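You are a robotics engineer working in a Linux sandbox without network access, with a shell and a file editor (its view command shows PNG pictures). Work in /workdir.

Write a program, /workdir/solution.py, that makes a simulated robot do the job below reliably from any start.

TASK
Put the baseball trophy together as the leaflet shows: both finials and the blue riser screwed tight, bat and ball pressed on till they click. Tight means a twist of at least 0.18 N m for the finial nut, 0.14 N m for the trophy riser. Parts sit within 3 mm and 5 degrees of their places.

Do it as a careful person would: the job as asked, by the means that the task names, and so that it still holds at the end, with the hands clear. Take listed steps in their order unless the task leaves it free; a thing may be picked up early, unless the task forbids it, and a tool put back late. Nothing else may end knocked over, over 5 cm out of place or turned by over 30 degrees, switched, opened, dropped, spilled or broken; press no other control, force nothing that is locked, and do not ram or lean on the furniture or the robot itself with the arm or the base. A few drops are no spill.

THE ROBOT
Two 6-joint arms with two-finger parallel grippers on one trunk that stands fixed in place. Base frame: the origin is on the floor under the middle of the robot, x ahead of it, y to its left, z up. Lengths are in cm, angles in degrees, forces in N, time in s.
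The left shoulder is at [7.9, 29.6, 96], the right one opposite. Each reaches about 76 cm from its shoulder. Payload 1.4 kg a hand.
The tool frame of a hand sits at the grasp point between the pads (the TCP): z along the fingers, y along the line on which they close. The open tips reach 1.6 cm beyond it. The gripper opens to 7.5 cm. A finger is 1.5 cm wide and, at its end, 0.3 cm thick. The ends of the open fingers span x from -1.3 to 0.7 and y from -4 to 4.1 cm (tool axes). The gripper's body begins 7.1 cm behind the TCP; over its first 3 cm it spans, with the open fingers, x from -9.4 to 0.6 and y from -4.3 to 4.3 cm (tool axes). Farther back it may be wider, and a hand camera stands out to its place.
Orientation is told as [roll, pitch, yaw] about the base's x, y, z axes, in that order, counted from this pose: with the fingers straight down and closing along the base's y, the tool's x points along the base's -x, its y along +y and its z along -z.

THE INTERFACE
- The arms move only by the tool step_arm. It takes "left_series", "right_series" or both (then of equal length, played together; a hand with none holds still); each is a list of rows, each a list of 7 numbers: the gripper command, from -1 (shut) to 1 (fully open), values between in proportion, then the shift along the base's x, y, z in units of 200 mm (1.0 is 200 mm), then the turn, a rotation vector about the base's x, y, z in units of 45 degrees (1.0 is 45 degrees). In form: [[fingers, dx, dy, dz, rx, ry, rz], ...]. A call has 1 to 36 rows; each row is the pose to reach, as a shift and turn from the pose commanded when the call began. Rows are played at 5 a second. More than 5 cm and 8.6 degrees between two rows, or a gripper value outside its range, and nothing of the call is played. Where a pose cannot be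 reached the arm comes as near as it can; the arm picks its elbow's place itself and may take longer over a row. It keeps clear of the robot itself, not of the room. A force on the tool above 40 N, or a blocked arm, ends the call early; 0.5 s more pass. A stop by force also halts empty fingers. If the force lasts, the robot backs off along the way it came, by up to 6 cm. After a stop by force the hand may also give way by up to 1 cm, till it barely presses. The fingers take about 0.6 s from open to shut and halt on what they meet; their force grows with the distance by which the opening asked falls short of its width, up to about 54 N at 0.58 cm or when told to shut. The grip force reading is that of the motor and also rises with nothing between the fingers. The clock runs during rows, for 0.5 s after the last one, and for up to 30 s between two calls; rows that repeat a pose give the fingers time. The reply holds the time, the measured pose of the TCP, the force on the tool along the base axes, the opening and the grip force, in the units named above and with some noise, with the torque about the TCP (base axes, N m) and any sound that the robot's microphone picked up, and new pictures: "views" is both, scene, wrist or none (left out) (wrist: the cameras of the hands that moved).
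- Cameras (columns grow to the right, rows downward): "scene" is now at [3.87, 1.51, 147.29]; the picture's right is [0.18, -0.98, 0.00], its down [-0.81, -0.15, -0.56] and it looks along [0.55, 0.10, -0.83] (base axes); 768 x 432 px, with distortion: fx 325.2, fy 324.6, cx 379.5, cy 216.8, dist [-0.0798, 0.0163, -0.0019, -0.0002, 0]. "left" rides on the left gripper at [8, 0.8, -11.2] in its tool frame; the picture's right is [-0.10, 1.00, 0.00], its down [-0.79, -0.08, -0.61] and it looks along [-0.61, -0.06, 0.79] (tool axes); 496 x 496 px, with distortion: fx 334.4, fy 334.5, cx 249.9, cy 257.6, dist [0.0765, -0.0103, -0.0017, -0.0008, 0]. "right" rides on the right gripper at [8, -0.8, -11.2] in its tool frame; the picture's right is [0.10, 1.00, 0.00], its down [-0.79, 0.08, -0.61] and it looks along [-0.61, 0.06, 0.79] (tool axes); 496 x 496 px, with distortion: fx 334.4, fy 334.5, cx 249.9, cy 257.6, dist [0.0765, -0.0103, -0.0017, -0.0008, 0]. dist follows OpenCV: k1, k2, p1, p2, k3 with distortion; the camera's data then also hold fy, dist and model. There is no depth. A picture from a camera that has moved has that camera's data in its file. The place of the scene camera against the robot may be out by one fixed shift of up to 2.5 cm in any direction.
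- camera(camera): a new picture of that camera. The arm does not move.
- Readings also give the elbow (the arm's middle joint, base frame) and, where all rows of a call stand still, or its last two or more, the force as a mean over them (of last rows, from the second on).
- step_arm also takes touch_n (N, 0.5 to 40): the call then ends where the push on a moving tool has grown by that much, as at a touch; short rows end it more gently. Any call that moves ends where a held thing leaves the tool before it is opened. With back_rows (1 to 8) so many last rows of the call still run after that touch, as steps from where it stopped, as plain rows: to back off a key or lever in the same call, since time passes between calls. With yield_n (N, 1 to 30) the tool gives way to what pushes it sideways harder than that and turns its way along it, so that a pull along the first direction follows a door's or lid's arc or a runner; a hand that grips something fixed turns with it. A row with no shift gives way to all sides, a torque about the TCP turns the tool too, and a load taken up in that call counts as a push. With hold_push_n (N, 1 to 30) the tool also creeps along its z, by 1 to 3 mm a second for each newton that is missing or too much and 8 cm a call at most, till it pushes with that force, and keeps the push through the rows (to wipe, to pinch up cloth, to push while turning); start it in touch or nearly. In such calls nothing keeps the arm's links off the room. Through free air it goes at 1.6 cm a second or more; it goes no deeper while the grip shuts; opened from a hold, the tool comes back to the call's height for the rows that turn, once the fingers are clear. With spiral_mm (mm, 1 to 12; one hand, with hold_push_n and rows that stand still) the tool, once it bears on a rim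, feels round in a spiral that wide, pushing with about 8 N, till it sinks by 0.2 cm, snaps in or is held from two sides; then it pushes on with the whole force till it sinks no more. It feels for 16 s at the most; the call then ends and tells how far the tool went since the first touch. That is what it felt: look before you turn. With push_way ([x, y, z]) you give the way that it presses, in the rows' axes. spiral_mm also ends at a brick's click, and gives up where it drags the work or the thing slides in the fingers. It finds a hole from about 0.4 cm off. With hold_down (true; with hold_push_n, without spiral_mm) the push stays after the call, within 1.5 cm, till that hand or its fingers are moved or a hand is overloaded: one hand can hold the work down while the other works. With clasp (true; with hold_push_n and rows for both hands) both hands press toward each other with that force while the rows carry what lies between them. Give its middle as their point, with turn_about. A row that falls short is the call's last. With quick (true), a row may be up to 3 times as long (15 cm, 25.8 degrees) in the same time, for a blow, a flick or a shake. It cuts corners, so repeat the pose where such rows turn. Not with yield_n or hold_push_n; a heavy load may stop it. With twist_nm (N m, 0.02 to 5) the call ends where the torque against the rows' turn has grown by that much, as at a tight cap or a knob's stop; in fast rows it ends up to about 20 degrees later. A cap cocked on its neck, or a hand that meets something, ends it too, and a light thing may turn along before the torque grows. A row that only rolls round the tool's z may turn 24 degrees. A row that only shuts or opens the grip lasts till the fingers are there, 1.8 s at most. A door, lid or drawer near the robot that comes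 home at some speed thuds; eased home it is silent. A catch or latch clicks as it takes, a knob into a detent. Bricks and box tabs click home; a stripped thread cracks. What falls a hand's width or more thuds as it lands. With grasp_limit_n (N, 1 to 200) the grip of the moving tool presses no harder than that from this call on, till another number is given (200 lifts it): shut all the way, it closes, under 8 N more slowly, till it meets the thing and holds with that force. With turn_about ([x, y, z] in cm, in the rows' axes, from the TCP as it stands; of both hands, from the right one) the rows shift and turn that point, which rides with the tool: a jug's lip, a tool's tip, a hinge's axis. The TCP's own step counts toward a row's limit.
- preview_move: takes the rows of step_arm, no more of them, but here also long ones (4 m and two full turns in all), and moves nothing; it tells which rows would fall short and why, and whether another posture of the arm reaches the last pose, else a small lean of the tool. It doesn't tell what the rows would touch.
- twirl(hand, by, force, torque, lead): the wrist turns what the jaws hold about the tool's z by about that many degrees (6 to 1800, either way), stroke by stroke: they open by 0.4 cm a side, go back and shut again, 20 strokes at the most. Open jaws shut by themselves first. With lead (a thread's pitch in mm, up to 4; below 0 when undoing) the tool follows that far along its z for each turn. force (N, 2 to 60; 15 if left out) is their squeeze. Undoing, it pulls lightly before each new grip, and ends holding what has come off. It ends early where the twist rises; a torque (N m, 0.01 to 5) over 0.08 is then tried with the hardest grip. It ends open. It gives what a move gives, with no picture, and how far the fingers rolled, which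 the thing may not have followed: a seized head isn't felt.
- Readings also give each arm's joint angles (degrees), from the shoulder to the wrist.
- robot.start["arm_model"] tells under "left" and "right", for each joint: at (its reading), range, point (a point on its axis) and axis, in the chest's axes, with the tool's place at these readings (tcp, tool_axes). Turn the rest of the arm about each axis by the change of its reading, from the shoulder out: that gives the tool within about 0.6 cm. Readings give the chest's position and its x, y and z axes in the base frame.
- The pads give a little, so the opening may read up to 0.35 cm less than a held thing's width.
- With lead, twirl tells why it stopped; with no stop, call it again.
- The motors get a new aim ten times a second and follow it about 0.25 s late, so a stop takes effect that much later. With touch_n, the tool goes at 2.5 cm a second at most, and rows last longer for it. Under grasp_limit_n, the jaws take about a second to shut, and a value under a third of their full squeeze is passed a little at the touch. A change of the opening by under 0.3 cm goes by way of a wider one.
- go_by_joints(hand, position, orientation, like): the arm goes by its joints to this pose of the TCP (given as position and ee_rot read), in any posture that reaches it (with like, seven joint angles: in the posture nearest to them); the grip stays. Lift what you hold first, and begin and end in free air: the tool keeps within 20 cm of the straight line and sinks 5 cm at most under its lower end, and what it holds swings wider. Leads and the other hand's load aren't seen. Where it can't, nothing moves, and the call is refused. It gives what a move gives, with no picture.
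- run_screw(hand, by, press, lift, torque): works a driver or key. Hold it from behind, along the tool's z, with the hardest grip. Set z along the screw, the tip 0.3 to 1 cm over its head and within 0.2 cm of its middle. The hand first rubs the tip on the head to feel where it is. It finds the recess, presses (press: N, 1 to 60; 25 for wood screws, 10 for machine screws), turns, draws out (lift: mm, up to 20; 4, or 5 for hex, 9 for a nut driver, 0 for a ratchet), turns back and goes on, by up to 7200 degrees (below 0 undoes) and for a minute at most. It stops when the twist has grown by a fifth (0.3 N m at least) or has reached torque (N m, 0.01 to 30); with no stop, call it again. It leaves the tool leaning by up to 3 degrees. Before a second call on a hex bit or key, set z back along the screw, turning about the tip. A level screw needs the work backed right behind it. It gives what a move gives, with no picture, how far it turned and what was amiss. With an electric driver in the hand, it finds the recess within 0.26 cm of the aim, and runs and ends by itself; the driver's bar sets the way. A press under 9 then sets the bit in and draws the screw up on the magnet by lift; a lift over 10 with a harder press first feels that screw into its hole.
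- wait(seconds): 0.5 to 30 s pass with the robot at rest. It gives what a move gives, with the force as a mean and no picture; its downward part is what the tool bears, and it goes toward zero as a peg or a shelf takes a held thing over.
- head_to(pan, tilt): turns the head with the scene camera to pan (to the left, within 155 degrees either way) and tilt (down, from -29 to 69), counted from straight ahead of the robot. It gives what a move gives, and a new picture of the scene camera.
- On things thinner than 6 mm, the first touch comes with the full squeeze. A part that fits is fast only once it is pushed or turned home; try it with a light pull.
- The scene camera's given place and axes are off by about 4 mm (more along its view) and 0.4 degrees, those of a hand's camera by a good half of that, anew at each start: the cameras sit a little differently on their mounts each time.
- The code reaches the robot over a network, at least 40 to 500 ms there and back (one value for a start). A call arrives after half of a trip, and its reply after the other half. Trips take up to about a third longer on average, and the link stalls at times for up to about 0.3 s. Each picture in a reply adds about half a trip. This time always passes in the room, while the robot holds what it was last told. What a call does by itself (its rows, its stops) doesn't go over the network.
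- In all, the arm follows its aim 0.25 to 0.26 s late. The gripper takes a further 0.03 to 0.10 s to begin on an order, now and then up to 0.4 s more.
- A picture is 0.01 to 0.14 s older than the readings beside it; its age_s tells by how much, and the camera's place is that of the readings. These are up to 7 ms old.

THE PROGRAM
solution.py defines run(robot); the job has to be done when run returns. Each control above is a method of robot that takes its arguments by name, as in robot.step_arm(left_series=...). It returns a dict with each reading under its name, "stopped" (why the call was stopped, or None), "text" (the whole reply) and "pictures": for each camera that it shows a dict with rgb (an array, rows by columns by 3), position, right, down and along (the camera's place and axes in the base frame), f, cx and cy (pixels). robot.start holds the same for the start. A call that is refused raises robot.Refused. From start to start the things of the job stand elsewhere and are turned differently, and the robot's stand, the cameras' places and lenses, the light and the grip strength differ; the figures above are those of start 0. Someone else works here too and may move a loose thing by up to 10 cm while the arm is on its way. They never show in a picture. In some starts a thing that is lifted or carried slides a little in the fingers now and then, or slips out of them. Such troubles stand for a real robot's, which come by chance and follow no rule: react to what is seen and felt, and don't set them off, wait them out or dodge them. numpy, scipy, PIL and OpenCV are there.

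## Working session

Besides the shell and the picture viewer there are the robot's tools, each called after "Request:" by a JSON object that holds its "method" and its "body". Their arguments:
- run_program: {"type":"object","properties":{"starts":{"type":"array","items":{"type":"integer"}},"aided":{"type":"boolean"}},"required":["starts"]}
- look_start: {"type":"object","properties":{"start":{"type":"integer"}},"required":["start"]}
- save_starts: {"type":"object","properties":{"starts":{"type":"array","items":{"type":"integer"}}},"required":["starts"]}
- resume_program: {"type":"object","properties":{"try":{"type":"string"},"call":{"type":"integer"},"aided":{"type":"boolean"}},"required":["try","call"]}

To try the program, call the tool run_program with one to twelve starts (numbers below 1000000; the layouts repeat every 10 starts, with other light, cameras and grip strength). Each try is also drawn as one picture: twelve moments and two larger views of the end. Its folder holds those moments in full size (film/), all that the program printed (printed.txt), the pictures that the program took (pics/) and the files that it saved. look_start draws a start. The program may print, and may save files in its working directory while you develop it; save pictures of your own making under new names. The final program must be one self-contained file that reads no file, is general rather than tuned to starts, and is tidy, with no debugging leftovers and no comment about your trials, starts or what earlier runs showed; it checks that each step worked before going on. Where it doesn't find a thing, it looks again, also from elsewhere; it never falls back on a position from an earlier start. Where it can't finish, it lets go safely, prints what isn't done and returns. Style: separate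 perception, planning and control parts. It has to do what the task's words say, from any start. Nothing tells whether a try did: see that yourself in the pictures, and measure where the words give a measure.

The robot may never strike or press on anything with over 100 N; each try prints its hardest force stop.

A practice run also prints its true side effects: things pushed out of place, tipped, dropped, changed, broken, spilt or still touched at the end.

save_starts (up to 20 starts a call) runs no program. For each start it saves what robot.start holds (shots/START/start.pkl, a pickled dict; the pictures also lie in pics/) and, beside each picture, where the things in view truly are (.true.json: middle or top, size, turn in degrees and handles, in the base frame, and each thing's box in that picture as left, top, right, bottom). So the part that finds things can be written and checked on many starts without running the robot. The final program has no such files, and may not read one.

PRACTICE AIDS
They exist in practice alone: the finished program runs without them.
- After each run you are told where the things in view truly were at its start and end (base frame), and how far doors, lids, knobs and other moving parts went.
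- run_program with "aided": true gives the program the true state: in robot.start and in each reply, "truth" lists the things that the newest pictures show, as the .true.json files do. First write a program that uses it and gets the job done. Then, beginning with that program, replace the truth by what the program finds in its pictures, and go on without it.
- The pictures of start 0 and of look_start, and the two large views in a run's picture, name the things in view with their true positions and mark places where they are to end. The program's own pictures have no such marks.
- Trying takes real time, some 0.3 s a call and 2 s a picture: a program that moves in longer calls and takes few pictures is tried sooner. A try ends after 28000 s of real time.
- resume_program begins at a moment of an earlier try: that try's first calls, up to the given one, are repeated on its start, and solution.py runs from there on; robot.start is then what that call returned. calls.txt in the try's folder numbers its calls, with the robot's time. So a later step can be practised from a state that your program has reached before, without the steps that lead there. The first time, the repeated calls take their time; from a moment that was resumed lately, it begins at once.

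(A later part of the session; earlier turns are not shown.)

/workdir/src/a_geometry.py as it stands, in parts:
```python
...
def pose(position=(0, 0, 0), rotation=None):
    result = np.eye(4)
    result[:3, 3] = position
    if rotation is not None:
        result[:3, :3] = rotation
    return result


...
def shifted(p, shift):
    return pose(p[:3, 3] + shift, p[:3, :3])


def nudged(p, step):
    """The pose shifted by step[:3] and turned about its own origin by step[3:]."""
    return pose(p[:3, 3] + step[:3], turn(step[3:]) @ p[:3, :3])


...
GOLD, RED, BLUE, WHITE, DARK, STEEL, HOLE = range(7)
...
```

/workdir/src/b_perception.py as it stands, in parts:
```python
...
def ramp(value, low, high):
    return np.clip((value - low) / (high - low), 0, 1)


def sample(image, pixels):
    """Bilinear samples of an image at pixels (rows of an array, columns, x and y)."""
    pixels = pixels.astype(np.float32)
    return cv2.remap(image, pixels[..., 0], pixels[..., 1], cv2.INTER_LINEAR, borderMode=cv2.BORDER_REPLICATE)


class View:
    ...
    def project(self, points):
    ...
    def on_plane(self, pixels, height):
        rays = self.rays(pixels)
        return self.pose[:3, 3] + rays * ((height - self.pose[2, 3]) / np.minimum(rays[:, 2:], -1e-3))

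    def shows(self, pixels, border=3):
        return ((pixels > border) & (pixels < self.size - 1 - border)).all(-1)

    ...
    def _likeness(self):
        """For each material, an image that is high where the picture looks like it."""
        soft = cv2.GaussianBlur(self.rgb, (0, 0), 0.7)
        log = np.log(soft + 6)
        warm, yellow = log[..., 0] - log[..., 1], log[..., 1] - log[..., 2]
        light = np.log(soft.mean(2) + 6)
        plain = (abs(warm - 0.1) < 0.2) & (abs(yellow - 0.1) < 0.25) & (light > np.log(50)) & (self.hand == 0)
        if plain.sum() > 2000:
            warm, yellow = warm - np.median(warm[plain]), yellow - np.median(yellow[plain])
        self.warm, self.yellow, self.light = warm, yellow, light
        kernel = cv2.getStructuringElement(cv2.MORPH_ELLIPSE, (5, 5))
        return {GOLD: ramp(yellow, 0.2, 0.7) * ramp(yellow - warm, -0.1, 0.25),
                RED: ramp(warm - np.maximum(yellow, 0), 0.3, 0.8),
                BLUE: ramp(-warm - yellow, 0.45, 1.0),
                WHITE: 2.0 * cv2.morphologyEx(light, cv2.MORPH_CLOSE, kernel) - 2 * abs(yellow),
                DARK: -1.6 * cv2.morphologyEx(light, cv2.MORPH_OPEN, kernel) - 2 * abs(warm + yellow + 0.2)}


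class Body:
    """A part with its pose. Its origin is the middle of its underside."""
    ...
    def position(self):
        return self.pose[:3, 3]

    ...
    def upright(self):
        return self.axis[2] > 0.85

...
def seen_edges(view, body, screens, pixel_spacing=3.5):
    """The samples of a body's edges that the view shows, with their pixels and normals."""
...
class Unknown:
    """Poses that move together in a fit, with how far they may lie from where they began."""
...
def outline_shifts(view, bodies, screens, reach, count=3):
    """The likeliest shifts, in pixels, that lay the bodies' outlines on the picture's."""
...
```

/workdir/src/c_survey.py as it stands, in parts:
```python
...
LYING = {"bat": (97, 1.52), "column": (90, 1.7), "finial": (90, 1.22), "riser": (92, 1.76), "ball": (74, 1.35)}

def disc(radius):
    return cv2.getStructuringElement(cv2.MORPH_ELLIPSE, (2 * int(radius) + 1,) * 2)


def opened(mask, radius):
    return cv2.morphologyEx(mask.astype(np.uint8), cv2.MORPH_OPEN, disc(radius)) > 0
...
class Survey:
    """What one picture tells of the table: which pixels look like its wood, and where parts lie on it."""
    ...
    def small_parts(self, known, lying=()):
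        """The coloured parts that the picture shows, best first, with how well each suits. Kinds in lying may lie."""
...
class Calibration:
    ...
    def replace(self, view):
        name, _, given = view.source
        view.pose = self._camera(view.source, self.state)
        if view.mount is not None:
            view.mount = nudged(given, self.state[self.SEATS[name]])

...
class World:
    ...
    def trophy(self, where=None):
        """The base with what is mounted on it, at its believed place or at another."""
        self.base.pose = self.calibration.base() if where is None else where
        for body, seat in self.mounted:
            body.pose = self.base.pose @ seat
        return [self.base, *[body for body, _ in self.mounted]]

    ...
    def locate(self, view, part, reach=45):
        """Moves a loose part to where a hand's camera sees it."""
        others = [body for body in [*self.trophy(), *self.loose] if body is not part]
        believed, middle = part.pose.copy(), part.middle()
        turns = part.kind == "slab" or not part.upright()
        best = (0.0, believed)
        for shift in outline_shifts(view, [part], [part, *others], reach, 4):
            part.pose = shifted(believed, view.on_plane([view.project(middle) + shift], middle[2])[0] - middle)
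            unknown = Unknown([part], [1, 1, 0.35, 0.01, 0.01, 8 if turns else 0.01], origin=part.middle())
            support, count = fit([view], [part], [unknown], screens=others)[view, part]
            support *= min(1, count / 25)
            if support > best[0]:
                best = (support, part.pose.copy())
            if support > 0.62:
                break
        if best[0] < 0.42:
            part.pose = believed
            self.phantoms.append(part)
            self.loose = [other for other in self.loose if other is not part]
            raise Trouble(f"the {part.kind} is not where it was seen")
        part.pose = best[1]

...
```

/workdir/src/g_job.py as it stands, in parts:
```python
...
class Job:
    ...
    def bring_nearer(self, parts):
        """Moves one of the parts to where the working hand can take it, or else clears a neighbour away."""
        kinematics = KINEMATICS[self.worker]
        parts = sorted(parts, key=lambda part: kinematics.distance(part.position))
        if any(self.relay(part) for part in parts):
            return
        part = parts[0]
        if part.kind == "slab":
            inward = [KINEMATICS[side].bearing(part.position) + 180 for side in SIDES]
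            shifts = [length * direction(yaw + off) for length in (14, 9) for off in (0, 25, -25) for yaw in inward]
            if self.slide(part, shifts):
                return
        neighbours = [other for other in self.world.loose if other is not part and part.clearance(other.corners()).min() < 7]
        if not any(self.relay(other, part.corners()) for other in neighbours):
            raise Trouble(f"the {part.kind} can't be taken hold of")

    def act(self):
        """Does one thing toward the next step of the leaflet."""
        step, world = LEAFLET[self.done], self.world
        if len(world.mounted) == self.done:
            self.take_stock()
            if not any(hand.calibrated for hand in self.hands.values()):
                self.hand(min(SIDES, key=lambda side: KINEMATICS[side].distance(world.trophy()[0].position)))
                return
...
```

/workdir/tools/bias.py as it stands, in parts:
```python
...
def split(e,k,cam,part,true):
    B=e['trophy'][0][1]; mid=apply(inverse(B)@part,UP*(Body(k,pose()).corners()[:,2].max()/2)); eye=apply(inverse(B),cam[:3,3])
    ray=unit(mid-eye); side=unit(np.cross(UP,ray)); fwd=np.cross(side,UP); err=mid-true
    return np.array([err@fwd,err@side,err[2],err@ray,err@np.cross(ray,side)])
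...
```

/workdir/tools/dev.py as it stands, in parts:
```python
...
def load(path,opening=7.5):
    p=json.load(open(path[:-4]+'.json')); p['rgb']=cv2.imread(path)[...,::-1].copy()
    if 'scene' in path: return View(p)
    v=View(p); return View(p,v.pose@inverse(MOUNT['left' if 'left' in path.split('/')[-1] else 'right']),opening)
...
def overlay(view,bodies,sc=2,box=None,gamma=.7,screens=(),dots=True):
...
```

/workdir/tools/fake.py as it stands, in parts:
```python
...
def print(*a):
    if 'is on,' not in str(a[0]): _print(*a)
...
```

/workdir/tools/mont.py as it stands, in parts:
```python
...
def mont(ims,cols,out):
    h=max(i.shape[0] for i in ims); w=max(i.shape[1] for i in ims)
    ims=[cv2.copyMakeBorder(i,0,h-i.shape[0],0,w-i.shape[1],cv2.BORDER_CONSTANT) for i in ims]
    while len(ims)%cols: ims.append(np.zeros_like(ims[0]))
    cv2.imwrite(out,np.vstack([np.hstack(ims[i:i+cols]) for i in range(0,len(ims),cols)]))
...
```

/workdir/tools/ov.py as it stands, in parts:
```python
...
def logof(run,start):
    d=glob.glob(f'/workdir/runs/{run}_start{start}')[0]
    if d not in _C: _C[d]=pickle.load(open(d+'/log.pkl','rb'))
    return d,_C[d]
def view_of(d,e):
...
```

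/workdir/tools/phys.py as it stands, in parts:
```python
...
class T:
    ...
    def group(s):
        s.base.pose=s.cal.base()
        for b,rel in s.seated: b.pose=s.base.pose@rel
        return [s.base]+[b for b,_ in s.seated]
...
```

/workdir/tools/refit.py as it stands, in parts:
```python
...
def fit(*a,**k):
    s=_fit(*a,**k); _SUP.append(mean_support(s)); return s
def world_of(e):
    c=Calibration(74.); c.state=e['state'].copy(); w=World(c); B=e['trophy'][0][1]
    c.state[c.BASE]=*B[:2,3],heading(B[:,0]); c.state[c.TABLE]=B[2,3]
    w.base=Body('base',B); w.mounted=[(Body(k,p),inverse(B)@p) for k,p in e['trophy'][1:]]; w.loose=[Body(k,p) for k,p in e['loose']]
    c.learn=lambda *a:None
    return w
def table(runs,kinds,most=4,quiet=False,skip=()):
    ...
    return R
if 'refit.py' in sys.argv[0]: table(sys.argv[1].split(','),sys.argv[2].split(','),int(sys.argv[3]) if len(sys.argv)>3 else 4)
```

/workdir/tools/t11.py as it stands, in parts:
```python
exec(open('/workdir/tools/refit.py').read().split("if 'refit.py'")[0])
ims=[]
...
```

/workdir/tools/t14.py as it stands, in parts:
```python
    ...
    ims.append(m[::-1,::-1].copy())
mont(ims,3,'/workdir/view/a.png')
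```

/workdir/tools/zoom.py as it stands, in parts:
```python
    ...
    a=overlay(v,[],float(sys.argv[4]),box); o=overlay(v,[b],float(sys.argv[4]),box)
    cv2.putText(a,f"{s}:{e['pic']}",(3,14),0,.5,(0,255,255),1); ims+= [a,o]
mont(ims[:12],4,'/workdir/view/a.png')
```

```bash
cd /workdir && python3 - <<'E'
p='src/b_perception.py'; s=open(p).read()
s+='''

def table_shifts(view, body, screens, reach, count=3):
    """The likeliest shifts along the table that lay a body's edges on edges of the picture, whatever their shade."""
    samples, middle = seen_edges(view, body, [body, *screens], 6.0), body.middle()
    steps = np.arange(-reach, reach + 0.1, 3.0)
    pixels = view.project(middle) + np.stack(np.meshgrid(steps, steps), -1).reshape(-1, 2)
    shifts = view.on_plane(pixels, middle[2]) - middle
    if len(samples["point"]) == 0:
        return shifts[:0]
    pixels = view.project(samples["point"][:, None] + shifts)
    slopes = np.stack([sample(ndimage.gaussian_filter(view.light, 2.0, order), pixels) for order in ((0, 1), (1, 0))], -1)
    across = abs((slopes * samples["normal"][:, None]).sum(-1))
    suit = ramp(across, 0.006, 0.03) * (across / (np.linalg.norm(slopes, axis=-1) + 1e-6)) ** 6
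    free = view.shows(pixels) & (sample(cv2.dilate(view.hand, disc(3)), pixels) == 0)
    score = (samples["weight"] @ np.where(free, suit, 0.3)).reshape(len(steps), -1)
    peaks = np.flatnonzero(score == ndimage.maximum_filter(score, 3))
    return shifts[peaks[np.argsort(-score.flat[peaks])[:count]]]
'''
s=s.replace('''def sample(image, pixels):''','''def disc(radius):
    return cv2.getStructuringElement(cv2.MORPH_ELLIPSE, (2 * int(radius) + 1,) * 2)


def sample(image, pixels):''')
s=s.replace('''        kernel = cv2.getStructuringElement(cv2.MORPH_ELLIPSE, (5, 5))
''','').replace("cv2.MORPH_CLOSE, kernel)","cv2.MORPH_CLOSE, disc(2))").replace("cv2.MORPH_OPEN, kernel)","cv2.MORPH_OPEN, disc(2))")
open(p,'w').write(s)
p='src/c_survey.py'; s=open(p).read()
s=s.replace('''def disc(radius):
    return cv2.getStructuringElement(cv2.MORPH_ELLIPSE, (2 * int(radius) + 1,) * 2)


''','')
old=s[s.index("        best = (0.0, believed)\n        for shift in outline_shifts(view, [part]"):s.index("        if best[0] < 0.42:")]
new='''        if part.kind == "slab":
            shifts, enough = [0, *table_shifts(view, part, others, reach + 15, 5)], 0.88
        else:
            pixels = view.project(middle) + outline_shifts(view, [part], [part, *others], reach, 4)
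            shifts, enough = [*view.on_plane(pixels, middle[2]) - middle, 0], 0.68
        best = (0.0, believed)
        for shift in shifts:
            part.pose = shifted(believed, shift)
            unknown = Unknown([part], [1, 1, 0.35, 0.01, 0.01, 8 if turns else 0.01], origin=part.middle())
            support, count = fit([view], [part], [unknown], screens=others)[view, part]
            support *= min(1, count / 25)
            if support > best[0] + 0.01:
                best = (support, part.pose.copy())
            if support > enough:
                break
'''
s=s.replace(old,new); open(p,'w').write(s)
E
cat > tools/t16.py <<'E'
exec(open('/workdir/tools/refit.py').read().split("if 'refit.py'")[0])
kind=sys.argv[1]; ims=[]; rng=np.random.default_rng(0)
for run,ss in (('024',range(40,50)),('023',range(30,40))):
  for s in ss:
    d,L=logof(run,s); LL=L['log']
    for i,e in enumerate(LL):
        if e['what']!='locate' or e['part'][0][0]!=kind: continue
        prev=[p for k,p in LL[i-1]['loose'] if k==kind]
        if not prev: continue
        p0=min(prev,key=lambda p:np.linalg.norm(p[:3,3]-e['part'][0][1][:3,3]))
        v=view_of(d,e); w=world_of(e); w.loose=[b for b in w.loose if np.linalg.norm(b.position-e['part'][0][1][:3,3])>.1]; res=[]
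        for k in range(3):
            b=Body(kind,p0.copy() if k==0 else nudged(p0,np.r_[rng.normal(0,.8,2),0,0,0,rng.normal(0,2)])); _SUP.clear(); t=time.process_time()
            try: w.locate(v,b); res.append((b.position.copy(),max(_SUP),len(_SUP)))
            except Trouble: res.append((b.position*np.nan,max(_SUP),len(_SUP)))
            if k==0: b0=b
        dev=[np.linalg.norm(r[0]-res[0][0]) for r in res[1:]]; old=np.linalg.norm(res[0][0]-e['part'][0][1][:3,3])
        if not(max(dev)<.15 and old<.15 and res[0][1]>.75):
            print(s,e['pic'],'sup',np.array([r[1] for r in res]),[r[2] for r in res],'dev',np.array(dev),'vs old',round(old,2),f'{time.process_time()-t:.1f}s')
            im=overlay(v,[b0],.7)[60:]; cv2.putText(im,f"{s}:{e['pic']}",(3,14),0,.5,(0,255,255),1); ims.append(im)
mont(ims[:25],5,'/workdir/view/a.png')
E
timeout 550 python3 tools/t16.py slab
```

```text
40 139 sup [0.87 0.87 0.87] [6, 6, 6] dev [0. 0.] vs old 0.32 0.5s
40 143 sup [0.87 0.87 0.87] [6, 6, 6] dev [0. 0.] vs old 0.28 0.6s
41 141 sup [0.9 0.9 0.9] [2, 2, 2] dev [0. 0.] vs old 2.86 0.3s
41 145 sup [0.93 0.93 0.93] [2, 2, 2] dev [0. 0.] vs old 1.89 0.3s
41 167 sup [0.9 0.9 0.9] [2, 2, 1] dev [0. 0.] vs old 2.06 0.2s
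41 171 sup [0.94 0.94 0.94] [2, 2, 2] dev [0. 0.] vs old 0.16 0.3s
41 174 sup [0.81 0.81 0.81] [6, 6, 6] dev [0. 0.] vs old 1.4 0.6s
41 185 sup [0.82 0.82 0.82] [6, 6, 6] dev [0. 0.] vs old 1.94 0.5s
41 206 sup [0.08 0.08 0.09] [6, 6, 6] dev [nan nan] vs old nan 0.6s
44 165 sup [0.89 0.89 0.89] [1, 1, 1] dev [0. 0.] vs old 2.06 0.2s
45 125 sup [0.88 0.88 0.88] [6, 6, 6] dev [0. 0.] vs old 1.12 0.5s
46 13 sup [0.4  0.98 0.31] [6, 2, 6] dev [nan nan] vs old nan 0.6s
48 122 sup [0.79 0.78 0.79] [6, 6, 6] dev [0. 0.] vs old 0.29 0.6s
48 129 sup [0.89 0.89 0.76] [1, 4, 6] dev [0.   0.38] vs old 0.0 0.6s
34 184 sup [0.9 0.9 0.9] [1, 2, 1] dev [0. 0.] vs old 1.26 0.2s
```

View /workdir/view/a.png

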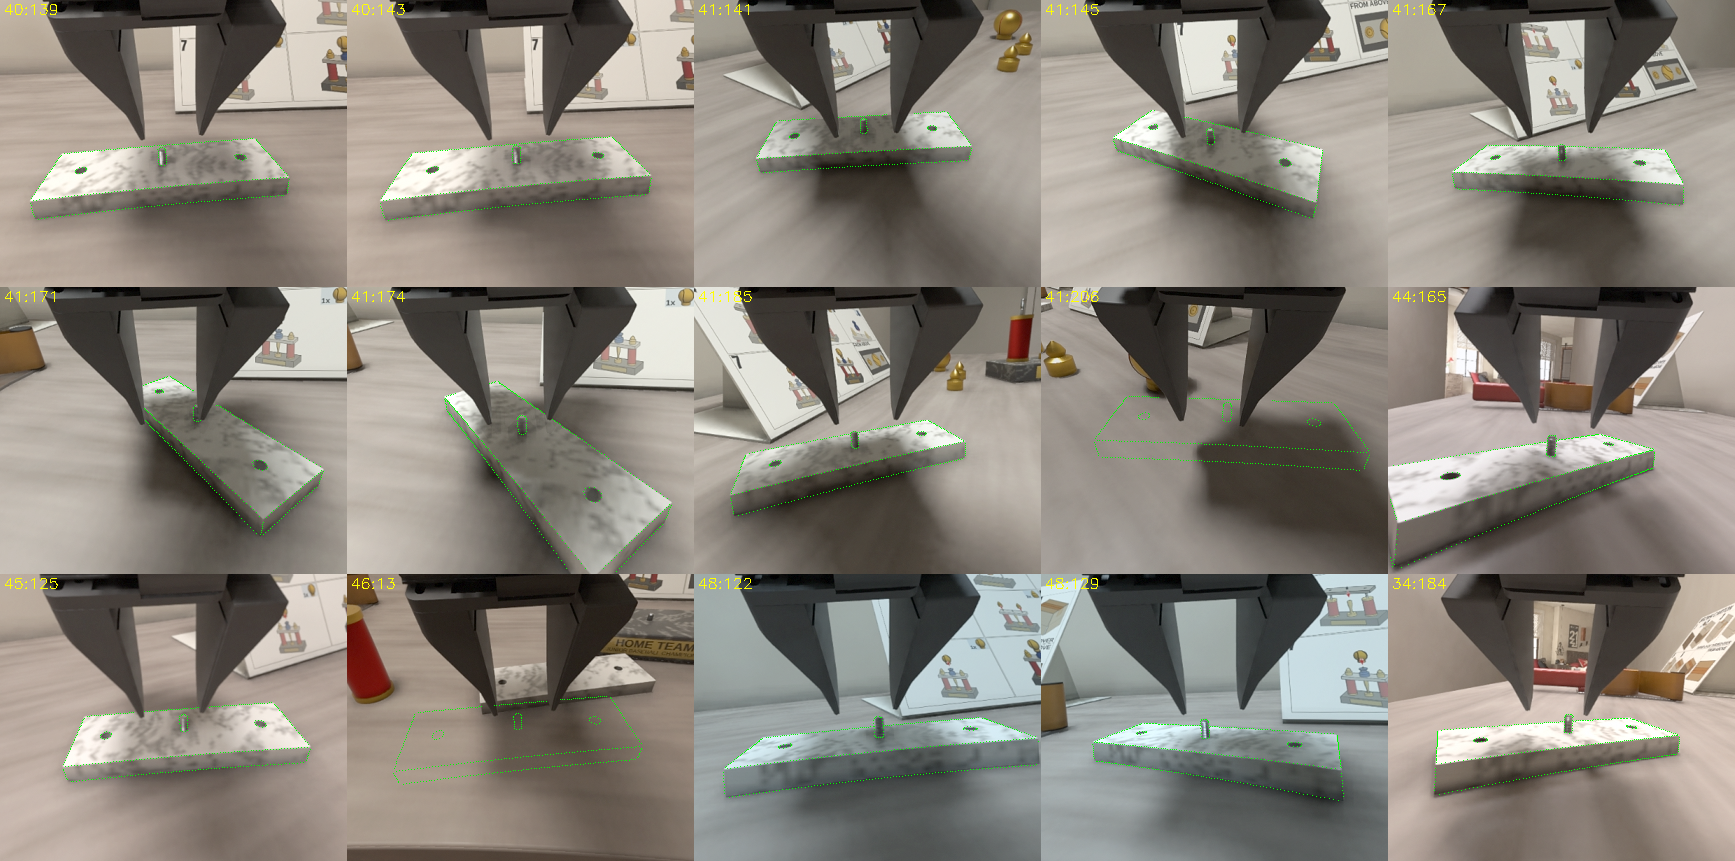

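```bash
cd /workdir && sed -i "s/^kind=sys.argv\[1\];/kinds=sys.argv[1].split(',');/; s/e\['part'\]\[0\]\[0\]!=kind: continue/e['part'][0][0] not in kinds: continue\n        kind=e['part'][0][0]/; s/res\[0\]\[1\]>.75/res[0][1]>.6/; s/print(s,e\['pic'\],/print(kind,s,e['pic'],/; s/,('023',range(30,40))):/,):/" tools/t16.py && timeout 570 python3 tools/t16.py finial,ball,column,bat,riser
```

```text
finial 41 13 sup [0.31 0.9  0.15] [5, 1, 5] dev [nan nan] vs old nan 0.2s
riser 44 626 sup [0.19 0.2  0.19] [5, 5, 5] dev [nan nan] vs old nan 0.3s
riser 44 643 sup [0.03 0.03 0.03] [5, 5, 5] dev [nan nan] vs old nan 0.2s
finial 45 271 sup [0. 0. 0.] [5, 5, 5] dev [nan nan] vs old nan 0.2s
riser 45 636 sup [0.05 0.03 0.  ] [5, 5, 5] dev [nan nan] vs old nan 0.3s
ball 45 656 sup [0.64 0.68 0.66] [5, 1, 5] dev [0.26 0.18] vs old 0.0 0.4s
column 46 158 sup [0.4  0.39 0.33] [5, 5, 5] dev [nan nan] vs old nan 0.3s
ball 47 521 sup [0.28 0.28 0.28] [5, 5, 5] dev [nan nan] vs old nan 0.3s
riser 48 611 sup [0.07 0.01 0.13] [5, 5, 5] dev [nan nan] vs old nan 0.3s
riser 48 618 sup [0.08 0.15 0.08] [5, 5, 5] dev [nan nan] vs old nan 0.4s
riser 48 624 sup [0.08 0.09 0.09] [5, 5, 5] dev [nan nan] vs old nan 0.4s
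riser 48 628 sup [0.07 0.03 0.02] [5, 5, 5] dev [nan nan] vs old nan 0.3s
finial 49 283 sup [0.36 0.14 0.18] [5, 5, 5] dev [nan nan] vs old nan 0.2s
riser 49 612 sup [0.   0.02 0.  ] [5, 5, 5] dev [nan nan] vs old nan 0.3s
riser 49 621 sup [0. 0. 0.] [5, 5, 5] dev [nan nan] vs old nan 0.3s
```

View /workdir/view/a.png

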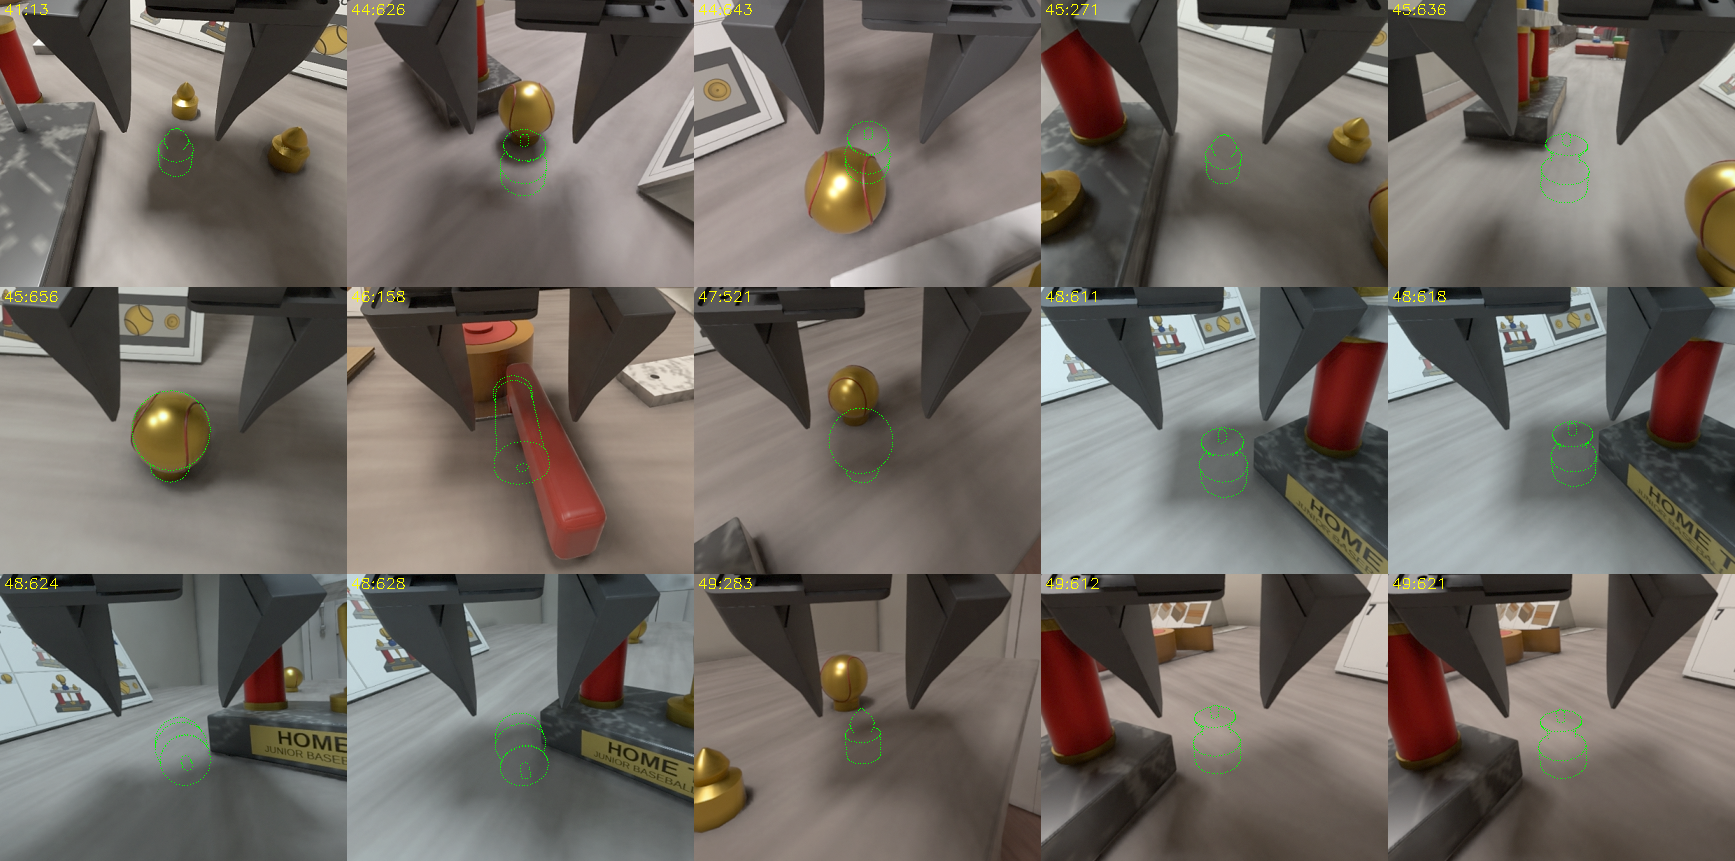

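```bash
cd /workdir && grep -v "sight\|  grip\|miss\|settled" runs/024_start46/trace.txt | sed 's/\[[0-9., ]*\] \(sla\|col\|bal\|bat\|ris\|fin\)/\1/' | cut -c1-330 | awk '$1<=13 || $1>=24' | head -60; grep "stock" runs/024_start42/trace.txt | tail -1 | cut -c1-200; grep -B12 "can't be brought" runs/024_start42/trace.txt runs/024_start49/trace.txt -h | grep -v "sight\|  grip\|miss\|settled\|locate"| cut -c1-330
```

```text
   3    9.6   stock table 74.20 base [53.99 16.06] 75 e[-1.19 -1.06] sla[39. 32.]e[-1.35 -1.26] bal[ 56. -19.]e[-0.96 -1.36] fin[36. 15.]e[-1.18 -1.36] ris[44. -6.]e[-1.29 -1.36] fin[ 50. -15.]e[-1.27 -1.2 ] bat[43.  2.]e[-1.14 -1.19] col[45. 46.]e[-1.24 -1.14] col[39.  9.]e[-1.29 -1.14]
   3    9.6 CALIBRATE left
  11   35.5   stock table 73.51 base [53.67 14.76] 76 e[-0.87  0.24] sla[39. 31.]e[-1.05 -0.06] bal[ 56. -20.]e[-0.75 -0.02] fin[36. 14.]e[-0.87 -0.13] fin[ 50. -16.]e[-0.73 -0.15] ris[44. -7.]e[-1.04 -0.08] bat[43.  1.]e[-0.86  0.07] col[45. 45.]e[-0.92  0.1 ] col[39.  8.]e[-0.99 -0.12]
  11   35.5 station ('left', array([42.  , 27.  , 73.51]))
  11   35.5 TAKE left slab [38.55 30.76] lean 16 ease 5.3 spread 3.4
  13   44.6    locate FAILED [0.3, 0.24, 0.18, 0.16]
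  13   44.6 TROUBLE the slab is not where it was seen
  24   76.2 PUT DOWN
  26   82.2    ! stopped in row 18 (left hand): the held thing left the tool; the commanded pose is now the measured one  F [6.7, 0.9, 0.0] M [-0.01, 0.0, -0.06]
  27   83.7 TROUBLE the slab slipped out of the fingers
  32   94.1   stock table 73.51 base [53.67 14.76] 76 e[-0.87  0.24] sla[49. 39.]e[-1.06 -0.11] bal[ 56. -20.]e[-0.71 -0.03] fin[36. 14.]e[-0.89 -0.14] fin[ 50. -16.]e[-0.75 -0.16] ris[44. -7.]e[-1.03 -0.07] bat[43.  1.]e[-0.86  0.07] col[39.  7.]e[-1.    0.09] col[45. 45.]e[-9.05 21.17]
  32   94.1 TAKE left slab [48.86 39.11] lean 16 ease 3.8 spread 3.4
  34  103.6    locate slab [48.58 39.18 73.46] e[-0.78 -0.18] [0.92]
  36  107.5    locate slab [48.64 39.04 73.44] e[-0.84 -0.04] [0.32, 0.9]
  40  117.7   taken width 0.47 grip [ 0.79 -0.    3.45] axis [-0.29  0.01 -0.96]
  41  119.3 PUT DOWN
  43  124.0    ! stopped in row 12 (left hand): the held thing left the tool; the commanded pose is now the measured one heard: thud F [7.4, 1.4, -0.8] M [-0.04, 0.0, -0.1]
  44  125.5 TROUBLE the slab slipped out of the fingers
  49  136.6   stock table 73.51 base [53.67 14.76] 76 e[-0.87  0.24] sla[48. 39.]e[-1.12 -0.07] bal[ 56. -20.]e[-0.74 -0.03] fin[36. 14.]e[-0.88 -0.13] fin[ 50. -16.]e[-0.73 -0.15] ris[44. -7.]e[-1.04 -0.08] bat[43.  1.]e[-0.86  0.07] col[39.  8.]e[-0.96 -0.11] col[45. 45.]e[-9.05 21.17]
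  49  136.6 TAKE left slab [48.02 38.97] lean 16 ease 3.6 spread 3.4
  51  146.0    locate slab [47.77 38.9  73.44] e[-0.87  0.  ] [0.95]
  53  149.9    locate slab [47.77 38.81 73.43] e[-0.87  0.09] [0.34, 0.33, 0.91]
  57  159.6   taken width 0.46 grip [ 0.82 -0.    3.41] axis [-0.28  0.01 -0.96]
  58  161.4 PUT DOWN
  66  178.4   put [58.   40.   73.51]
  68  186.0   stock table 73.51 base [53.67 14.76] 76 e[-0.87  0.24] sla[58. 40.]e[-1.17 -0.07] bal[ 56. -20.]e[-0.72 -0.05] fin[36. 14.]e[-0.88 -0.13] fin[ 50. -16.]e[-1.04  0.1 ] ris[44. -7.]e[-1.04 -0.08] bat[43.  1.]e[-0.86  0.07] col[39.  8.]e[-0.98 -0.12] MISSING
  68  186.0 SLIDE base by [-11.67  12.24   0.  ]
  68  186.0 TAKE left base [53.67 14.76] lean 16 ease 4.5 spread 2.6
  76  209.4   taken width 0.57 grip [ 1.33 -0.    5.14] axis [-0.29  0.01 -0.96]
  82  223.9   slid to [41.69 27.33 73.53]
  82  223.9 CALIBRATE left
  86  234.4   stock table 73.40 base [41.55 27.3 ] 82 e[-0.85 -0.1 ] sla[58. 40.]e[-1.19 -0.08] bal[ 56. -20.]e[-1.01  0.  ] fin[36. 14.]e[-0.88 -0.14] fin[ 50. -16.]e[-0.73 -0.14] ris[44. -7.]e[-1.02 -0.08] bat[43.  1.]e[-0.88  0.05] col[39.  8.]e[-0.97 -0.11] MISSING
  86  234.4 TAKE left bat [42.98  0.95] lean 16 ease 5.3 spread 4.4
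  88  244.3    locate bat [42.96  0.65 73.54] e[-0.86  0.35] [0.86]
  90  248.1    locate bat [42.79  0.49 73.59] e[-0.69  0.51] [0.88]
  92  252.8   taken width 1.19 grip [ 1.22 -0.    6.13] axis [-0.27  0.   -0.96]
  93  254.5 MOUNT bat
 102  274.2   lined up
 104  278.1   entered
 105  280.1    !  heard: snap F [0.3, 1.3, 10.4] M [-0.07, 0.18, -0.08]
 105  280.1   pressed True F [0.3, 1.3, 10.4]
 109  285.8    gap 0.05 [0.82, 0.82] true 0.0 tilt 0
 111  292.9   stock table 73.34 base [41.61 27.04] 82 e[-0.91  0.16] sla[58. 40.]e[-1.2 -0.1] bal[ 56. -20.]e[-0.7  -0.04] fin[36. 14.]e[-0.88 -0.15] fin[ 50. -16.]e[-0.73 -0.16] ris[44. -7.]e[-1.04 -0.09] col[39.  7.]e[-0.96  0.08] MISSING
 111  292.9 TAKE left column [38.56  7.42] lean 16 ease 5.3 spread 6.2
 113  302.7    locate column [38.46  7.25 73.47] e[-0.86  0.25] [0.83]
 115  306.6    locate column [38.35  7.1  73.47] e[-0.75  0.4 ] [0.85]
 117  312.0   taken width 3.12 grip [ 1.24 -0.    6.26] axis [-0.28 -0.   -0.96]
 118  313.6 MOUNT column
 125  328.4   lined up
 127  332.1   entered
 135  347.0    gap 0.04 [0.82, 0.83] true 0.0 tilt 0
 137  353.6   stock table 73.31 base [41.71 27.17] 82 e[-1.01  0.03] sla[58. 40.]e[-1.18 -0.12] bal[ 56. -20.]e[-0.69 -0.05] fin[36. 14.]e[-0.86 -0.16] ris[44. -7.]e[-1.01 -0.11] fin[ 50. -16.]e[-1.01  0.07] MISSING
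 138  356.3   stock table 73.31 base [41.71 27.17] 82 e[-1.01  0.03] sla[58. 40.]e[-0.92 -0.02] bal[ 56. -20.]e[-0.62  0.02] ris[43. -7.]e[-0.83  0.1 ] fin[ 49. -16.]e[-0.49 -0.1 ] fin[36. 14.]e[-0.58 -0.02] MISSING
 139  359.4   stock table 73.31 base [41.71 27.17] 82 e[-1.01  0.03] sla[59. 40.]e[-1.47  0.01] bal[ 56. -20.]e[-1.06  0.12] fin[36. 14.]e[-1.27 -0.06] fin[ 50. -16.]e[-0.99  0.09] ris[44. -7.]e[-1.28  0.06] MISSING
 140  362.2   stock table 73.31 base [41.71 27.17] 82 e[-1.01  0.03] sla[58. 40.]e[-1.16 -0.13] bal[ 56. -20.]e[-0.7  -0.05] fin[36. 14.]e[-0.89 -0.13] ris[44. -7.]e[-0.98  0.07] fin[ 50. -16.]e[-0.96  0.05] MISSING
 142  369.4   stock table 73.31 base [41.71 27.17] 82 e[-1.01  0.03] sla[58. 40.]e[-1.2   0.08] fin[36. 14.]e[-0.96 -0.04] bal[ 56. -20.]e[-0.7  -0.05] ris[44. -7.]e[-0.98  0.07] fin[ 50. -16.]e[-0.96  0.05] MISSING
 144  374.5   stock table 73.31 base [41.71 27.17] 82 e[-1.01  0.03] sla[58. 40.]e[-1.08 -0.11] bal[71. 59.]e[-16.56 -78.79] colLYING[43. 61.]e[-10.76   6.  ] fin[36. 14.]e[-0.96 -0.04] ris[44. -7.]e[-0.98  0.07] fin[ 50. -16.]e[-0.96  0.05]
 144  374.5 TROUBLE the column can't be taken hold of
 146  380.5   stock table 73.31 base [41.71 27.17] 82 e[-1.01  0.03] sla[58. 40.]e[-1.16 -0.13] bal[ 56. -20.]e[-0.68 -0.05] fin[36. 14.]e[-0.88 -0.13] ris[44. -7.]e[-0.98 -0.14] fin[ 50. -16.]e[-0.94  0.05] MISSING
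 147  383.5   stock table 73.31 base [41.71 27.17] 82 e[-1.01  0.03] sla[58. 40.]e[-0.92 -0.01] bal[ 56. -20.]e[-0.64  0.01] fin[36. 14.]e[-0.64 -0.05] ris[43. -7.]e[-0.79  0.09] fin[ 49. -16.]e[-0.45 -0.08] MISSING
 548 1303.4   stock table 74.11 base [ 41.14 -32.02] -64 e[-0.54  0.02] [0.78, 0.78, 0.8, 0.78, 0.79, 0.78] balLYING[ 52. -49.]e[-1.33  1.37]
  17   49.7 TAKE right ball [ 52.05 -17.36] lean 16 ease 5.3 spread 7.5
  24   63.2   taken width 4.79 grip [0.95 0.   3.99] axis [-0.28  0.   -0.96]
  25   64.6 PUT DOWN
  32   75.9   put [ 50.   -46.    74.44]
  34   82.2   stock table 74.43 base [47.37 16.27] -49 e[-0.57  0.33] [0.95, 0.96, 0.99, 0.99] sla[63. 24.]e[-1.4   0.78] bal[ 51. -46.]e[-1.26  0.84] fin[49. -1.]e[-1.38  0.71] ris[ 41. -17.]e[-1.32  0.68] fin[ 64. -13.]e[-1.45  0.73] bat[49. 31.]e[-1.24  0.98] col[46. 38.]e[-1.01  0.94] col[54. -6.]e[-1.36  0.79]
  34   82.2 TROUBLE the base can't be brought within reach
--
  28   74.2   put [64.   36.   73.82]
  30   81.5   stock table 73.82 base [62.59  9.55] 79 e[-0.39 -0.45] [0.88, 0.89, 0.97, 0.97] sla[64. 36.]e[-0.47 -0.27] bal[ 51. -25.]e[-0.73 -0.66] col[42. 26.]e[-0.71 -0.16] col[43.  8.]e[-0.41 -0.51] ris[ 56. -10.]e[-0.94 -0.65] fin[53. -5.]e[-0.58 -0.6 ] fin[ 45. -20.]e[-0.84 -0.83] bat[43. 19.]e[-0.92 -0.5 ]
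  30   81.5 TAKE left column [42.41 26.36] lean 16 ease 5.3 spread 6.2
  36   97.8   taken width 3.09 grip [1.25 0.   6.22] axis [-0.27 -0.   -0.96]
  37   99.4 PUT DOWN
  44  111.6   put [50.   42.   73.82]
  46  117.6   stock table 73.82 base [62.59  9.55] 79 e[-0.39 -0.45] [0.88, 0.89, 0.97, 0.97] sla[64. 36.]e[-0.47 -0.28] bal[ 51. -25.]e[-0.39 -0.73] col[50. 42.]e[-0.49 -0.13] col[44.  8.]e[-0.65 -0.5 ] ris[ 56. -10.]e[-0.94 -0.67] fin[53. -5.]e[-0.57 -0.62] fin[ 45. -20.]e[-0.84 -0.85] MISSING
  46  117.6 TROUBLE the base can't be brought within reach
```

View /workdir/runs/024_start46/film.png

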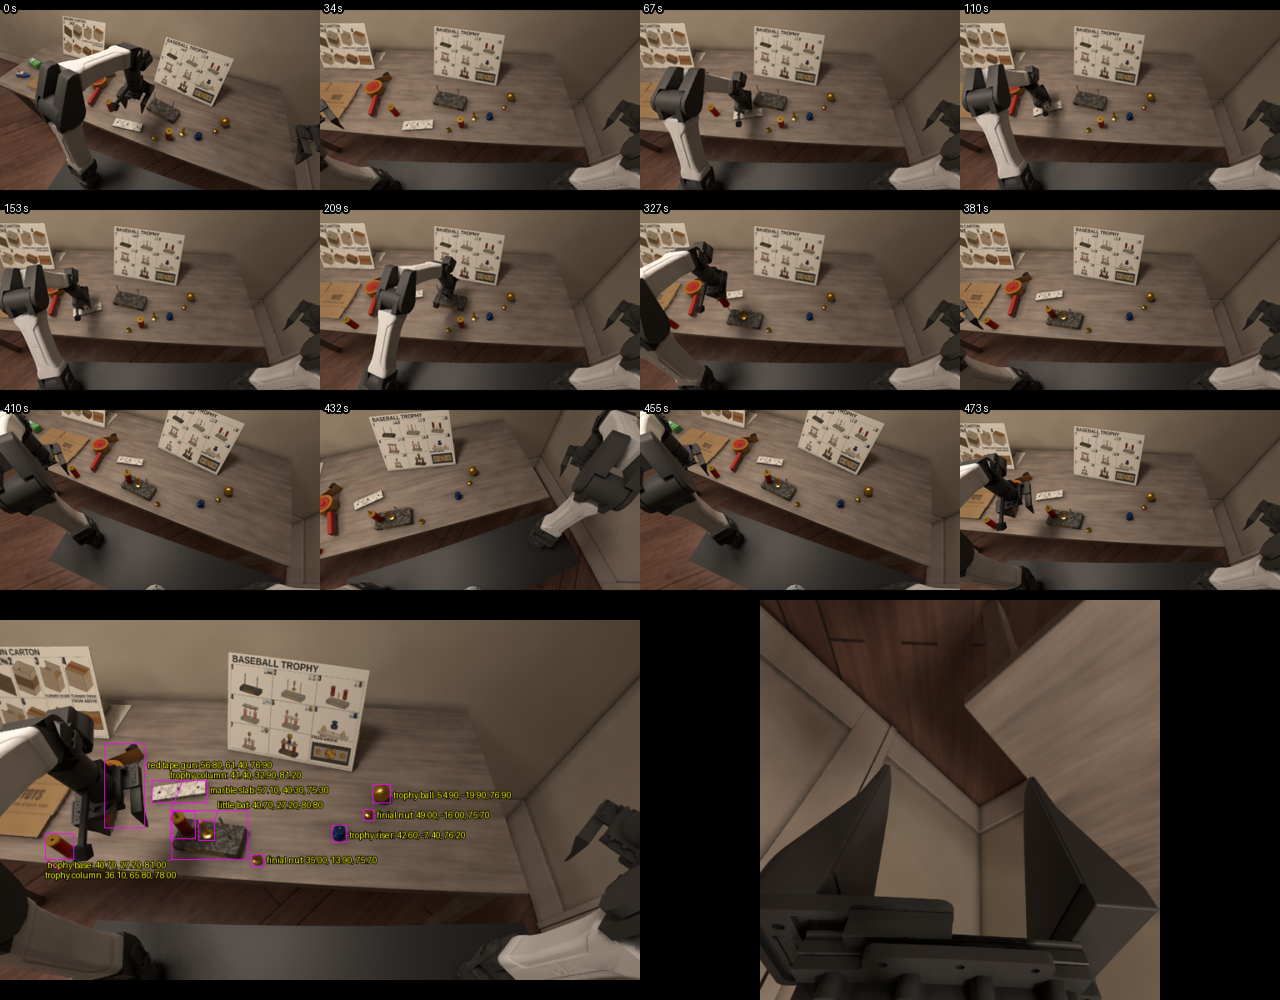

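```bash
cd /workdir && cat > tools/t17.py <<'E'
exec(open('/workdir/tools/refit.py').read().split("if 'refit.py'")[0])
ims=[]
for a in sys.argv[2:]:
    s,n=a.split(':'); d,L=logof(sys.argv[1],s); e=[e for e in L['log'] if e['pic']==int(n) and e['what']=='take_in'][0]; v=view_of(d,e); w=world_of(e); S=Survey(v,w.table()); known=w.trophy()+[b for b in w.loose if b.kind=='slab']
    for ly in ((),list(LYING)):
        print(a,[(b.kind[:3]+'L'*(not b.upright()),b.position[:2].round().tolist(),round(q,2)) for q,b in S.small_parts(known,ly) if q>.25])
    ims.append(np.vstack([v.rgb[...,::-1].astype(np.uint8),(255*np.dstack([S.colours[BLUE]+.3*S.foreign,S.colours[GOLD],S.colours[RED]])).clip(0,255).astype(np.uint8)]))
mont(ims,2,'/workdir/view/a.png')
E
python3 tools/t17.py 024 42:543 49:46; grep "stock" runs/024_start42/trace.txt | grep -o "^ *[0-9]*\|bal[A-Z]*\[[^]]*\]" | paste -s | cut -c1-900
```

```text
42:543 [('fin', [79.0, -8.0], 0.85), ('fin', [52.0, -49.0], 0.66), ('col', [56.0, 55.0], 0.26)]
42:543 [('finL', [54.0, -48.0], 0.86), ('batL', [79.0, -9.0], 0.55), ('colL', [56.0, 55.0], 0.51), ('colL', [54.0, 55.0], 0.42), ('finL', [61.0, 58.0], 0.32)]
49:46 [('bal', [51.0, -25.0], 0.85), ('fin', [85.0, -8.0], 0.81), ('col', [50.0, 42.0], 0.72), ('col', [44.0, 8.0], 0.69), ('ris', [56.0, -10.0], 0.66), ('fin', [53.0, -5.0], 0.65), ('fin', [45.0, -20.0], 0.59), ('fin', [43.0, 19.0], 0.56)]
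49:46 [('bal', [51.0, -25.0], 0.85), ('fin', [85.0, -8.0], 0.81), ('col', [50.0, 42.0], 0.72), ('col', [44.0, 8.0], 0.69), ('ris', [56.0, -10.0], 0.66), ('fin', [53.0, -5.0], 0.65), ('fin', [45.0, -20.0], 0.59), ('fin', [43.0, 19.0], 0.56)]
   3	bal[ 51. -18.]	  11	bal[ 52. -17.]	  34	bal[ 51. -46.]	  35	bal[ 51. -46.]	  51	bal[ 51. -46.]	  67	bal[ 51. -46.]	  83	bal[ 51. -46.]	 100	bal[ 51. -46.]	 118	bal[ 51. -46.]	 148	bal[ 51. -46.]	 174	bal[ 51. -46.]	 191	bal[ 51. -46.]	 217	bal[ 50. -46.]	 234	bal[ 50. -46.]	 249	bal[ 50. -46.]	 277	bal[ 51. -47.]	 374	balLYING[ 52. -50.]	 469	balLYING[ 53. -50.]	 543	balLYING[ 52. -49.]	 544	balLYING[ 52. -49.]	 545	balLYING[ 52. -49.]	 546	balLYING[ 52. -50.]	 547	balLYING[ 52. -49.]	 548	balLYING[ 52. -49.]
```

View /workdir/view/a.png

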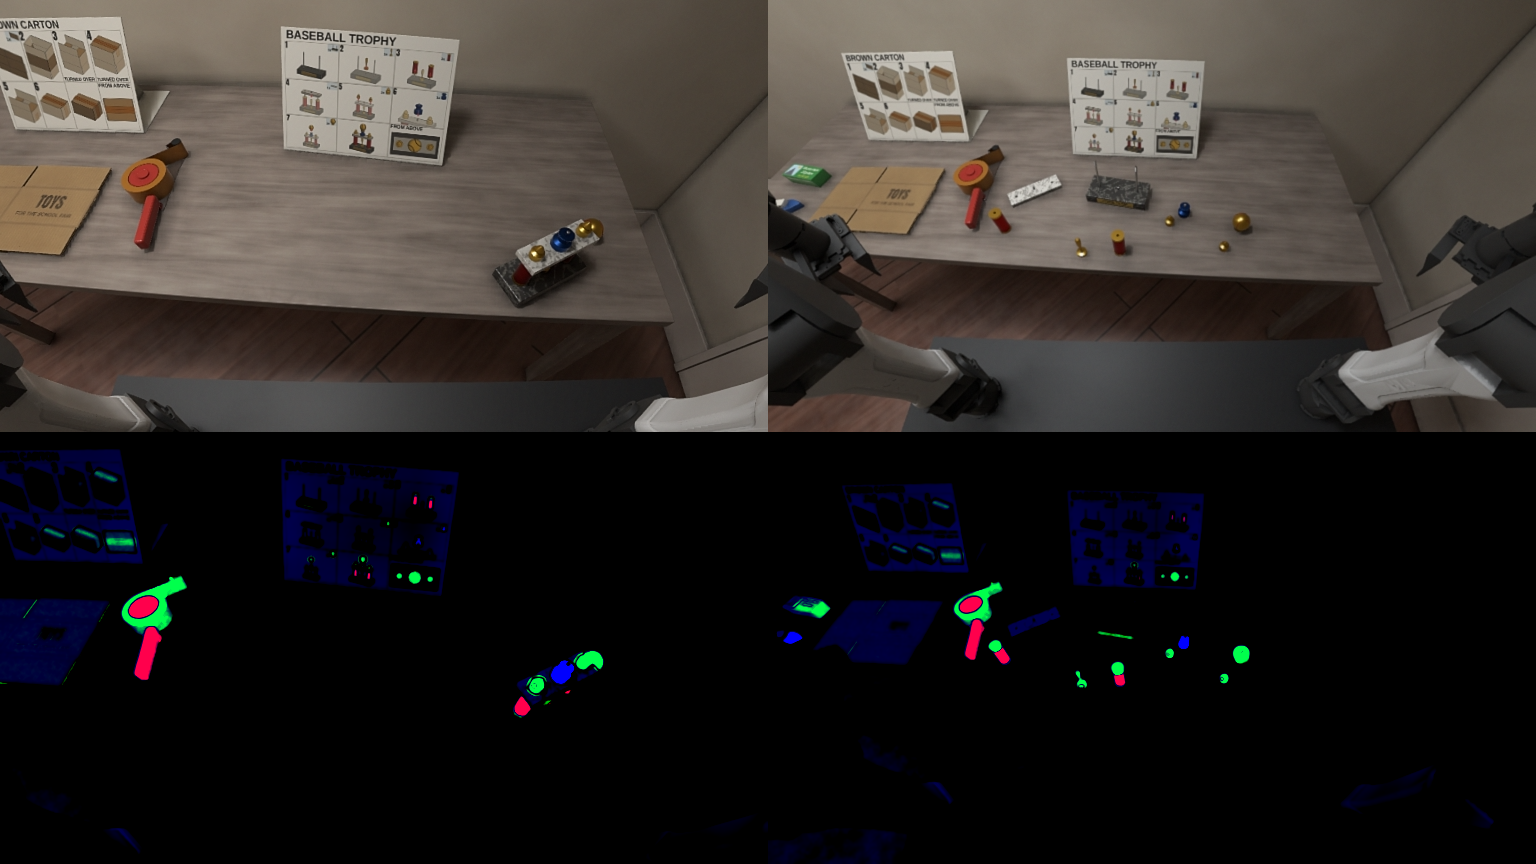

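```bash
cd /workdir && python3 - <<'E'
import re,glob,numpy as np,pickle
for f in sorted(glob.glob('runs/02[34]_start*/trace.txt')):
    kind=None; out=[]; first=False
    for l in open(f):
        m=re.search(r'TAKE \w+ (\w+).*lean (\S+)',l)
        if m: kind=m.group(1); lean=m.group(2); first=True
        m=re.search(r'grip \[(.*?)\] axis \[(.*?)\] moved \[(.*?)\] (\S+)',l)
        if m:
            ax=np.array(m.group(2).split(),float); mv=np.array(m.group(3).split(),float); d=-mv@ax
            if abs(d)>(.45 if first else .28) or float(m.group(4))>4: out.append(f"{l.split()[0]}:{kind}{lean}{'*' if first else ''} {d:.2f}/{m.group(4)}")
            first=False
    print(f[5:16],out)
L=pickle.load(open('runs/024_start46/log.pkl','rb'))
for c in L['calls']:
    if c[0] in (23,24,25,26,27,28,29,30,42,43): print(c[0],c[3]['left_position'],c[3]['left_ee_rot'],c[3]['left_grip_width'],len(c[2].get('left_series',[])))
c=[c for c in L['calls'] if c[0]==26][0]; print((np.array(c[2]['left_series'])[::3,1:]*[20,20,20,45,45,45]).round(1))
E
```

```text
023_start30 ['63:ball16* -0.22/4.8']
023_start31 []
023_start32 ['26:ball16* -0.08/4.5', '170:bat16 0.29/18.1', '286:slab16 -0.01/4.9']
023_start33 []
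023_start34 []
023_start35 ['163:slab16 0.02/4.7']
023_start36 []
023_start37 ['121:bat45* -0.58/2.5', '124:bat45 0.50/14.8']
023_start38 []
023_start39 []
024_start40 ['497:ball8* 0.18/4.2']
024_start41 ['90:column39* 0.28/5.2']
024_start42 ['26:ball16* -0.06/4.5']
024_start43 ['504:ball16* 0.09/4.1']
024_start44 ['112:column39* 0.33/6.0']
024_start45 ['660:ball16* -0.16/4.5']
024_start46 ['25:slab16* 0.87/0.8']
024_start47 ['510:ball32* 0.05/6.4', '531:ball24* -0.18/6.0']
024_start48 ['138:slab49 0.31/0.2']
024_start49 ['23:slab32 0.48/0.5', '139:column16 -0.00/4.5']
23 [44.46, 26.36, 76.82] [0.9, -15.3, 10.5] 0.47 4
24 [43.95, 26.42, 77.64] [1.3, -14.3, 10.6] 0.56 4
25 [44.02, 26.4, 77.82] [1.3, -14.6, 10.5] 0.44 1
26 [50.83, 38.64, 88.58] [0.6, -13.6, 21.3] 0.0 31
27 [50.79, 38.61, 88.62] [0.5, -13.6, 21.5] 0.0 3
28 [50.79, 38.6, 88.63] [0.5, -13.6, 21.5] 0.0 3
29 [50.85, 38.59, 88.75] [0.4, -13.9, 21.7] 1.82 2
30 [50.88, 38.55, 93.85] [0.1, -15.4, 21.9] 1.82 5
42 [47.04, 38.61, 77.18] [2.0, -13.8, 36.5] 0.47 1
43 [52.23, 39.02, 87.38] [0.0, -12.7, 24.1] 0.0 23
[[-0.   0.   2.3  0.2 -0.3 -0.1]
 [-0.2  0.   8.5  0.2 -0.1 -0.1]
 [-0.1  2.8 10.6  0.2 -0.1  4. ]
 [-0.6  9.5 10.6  0.2 -0.1 14. ]
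 [ 1.7 11.9  9.5 -1.1  2.6 13.2]
 [ 5.5 12.6  9.8 -1.3  2.8  9.6]
 [ 8.7 13.1  9.6 -1.5  2.9  6.1]
 [11.  13.6  8.9 -1.7  2.9  2.6]
 [12.1 13.7  8.3 -1.8  2.9  0.2]
 [13.2 14.   4.9 -1.1 -0.5  0.2]
 [12.3 13.8 -0.  -1.8  3.   0.2]]
```

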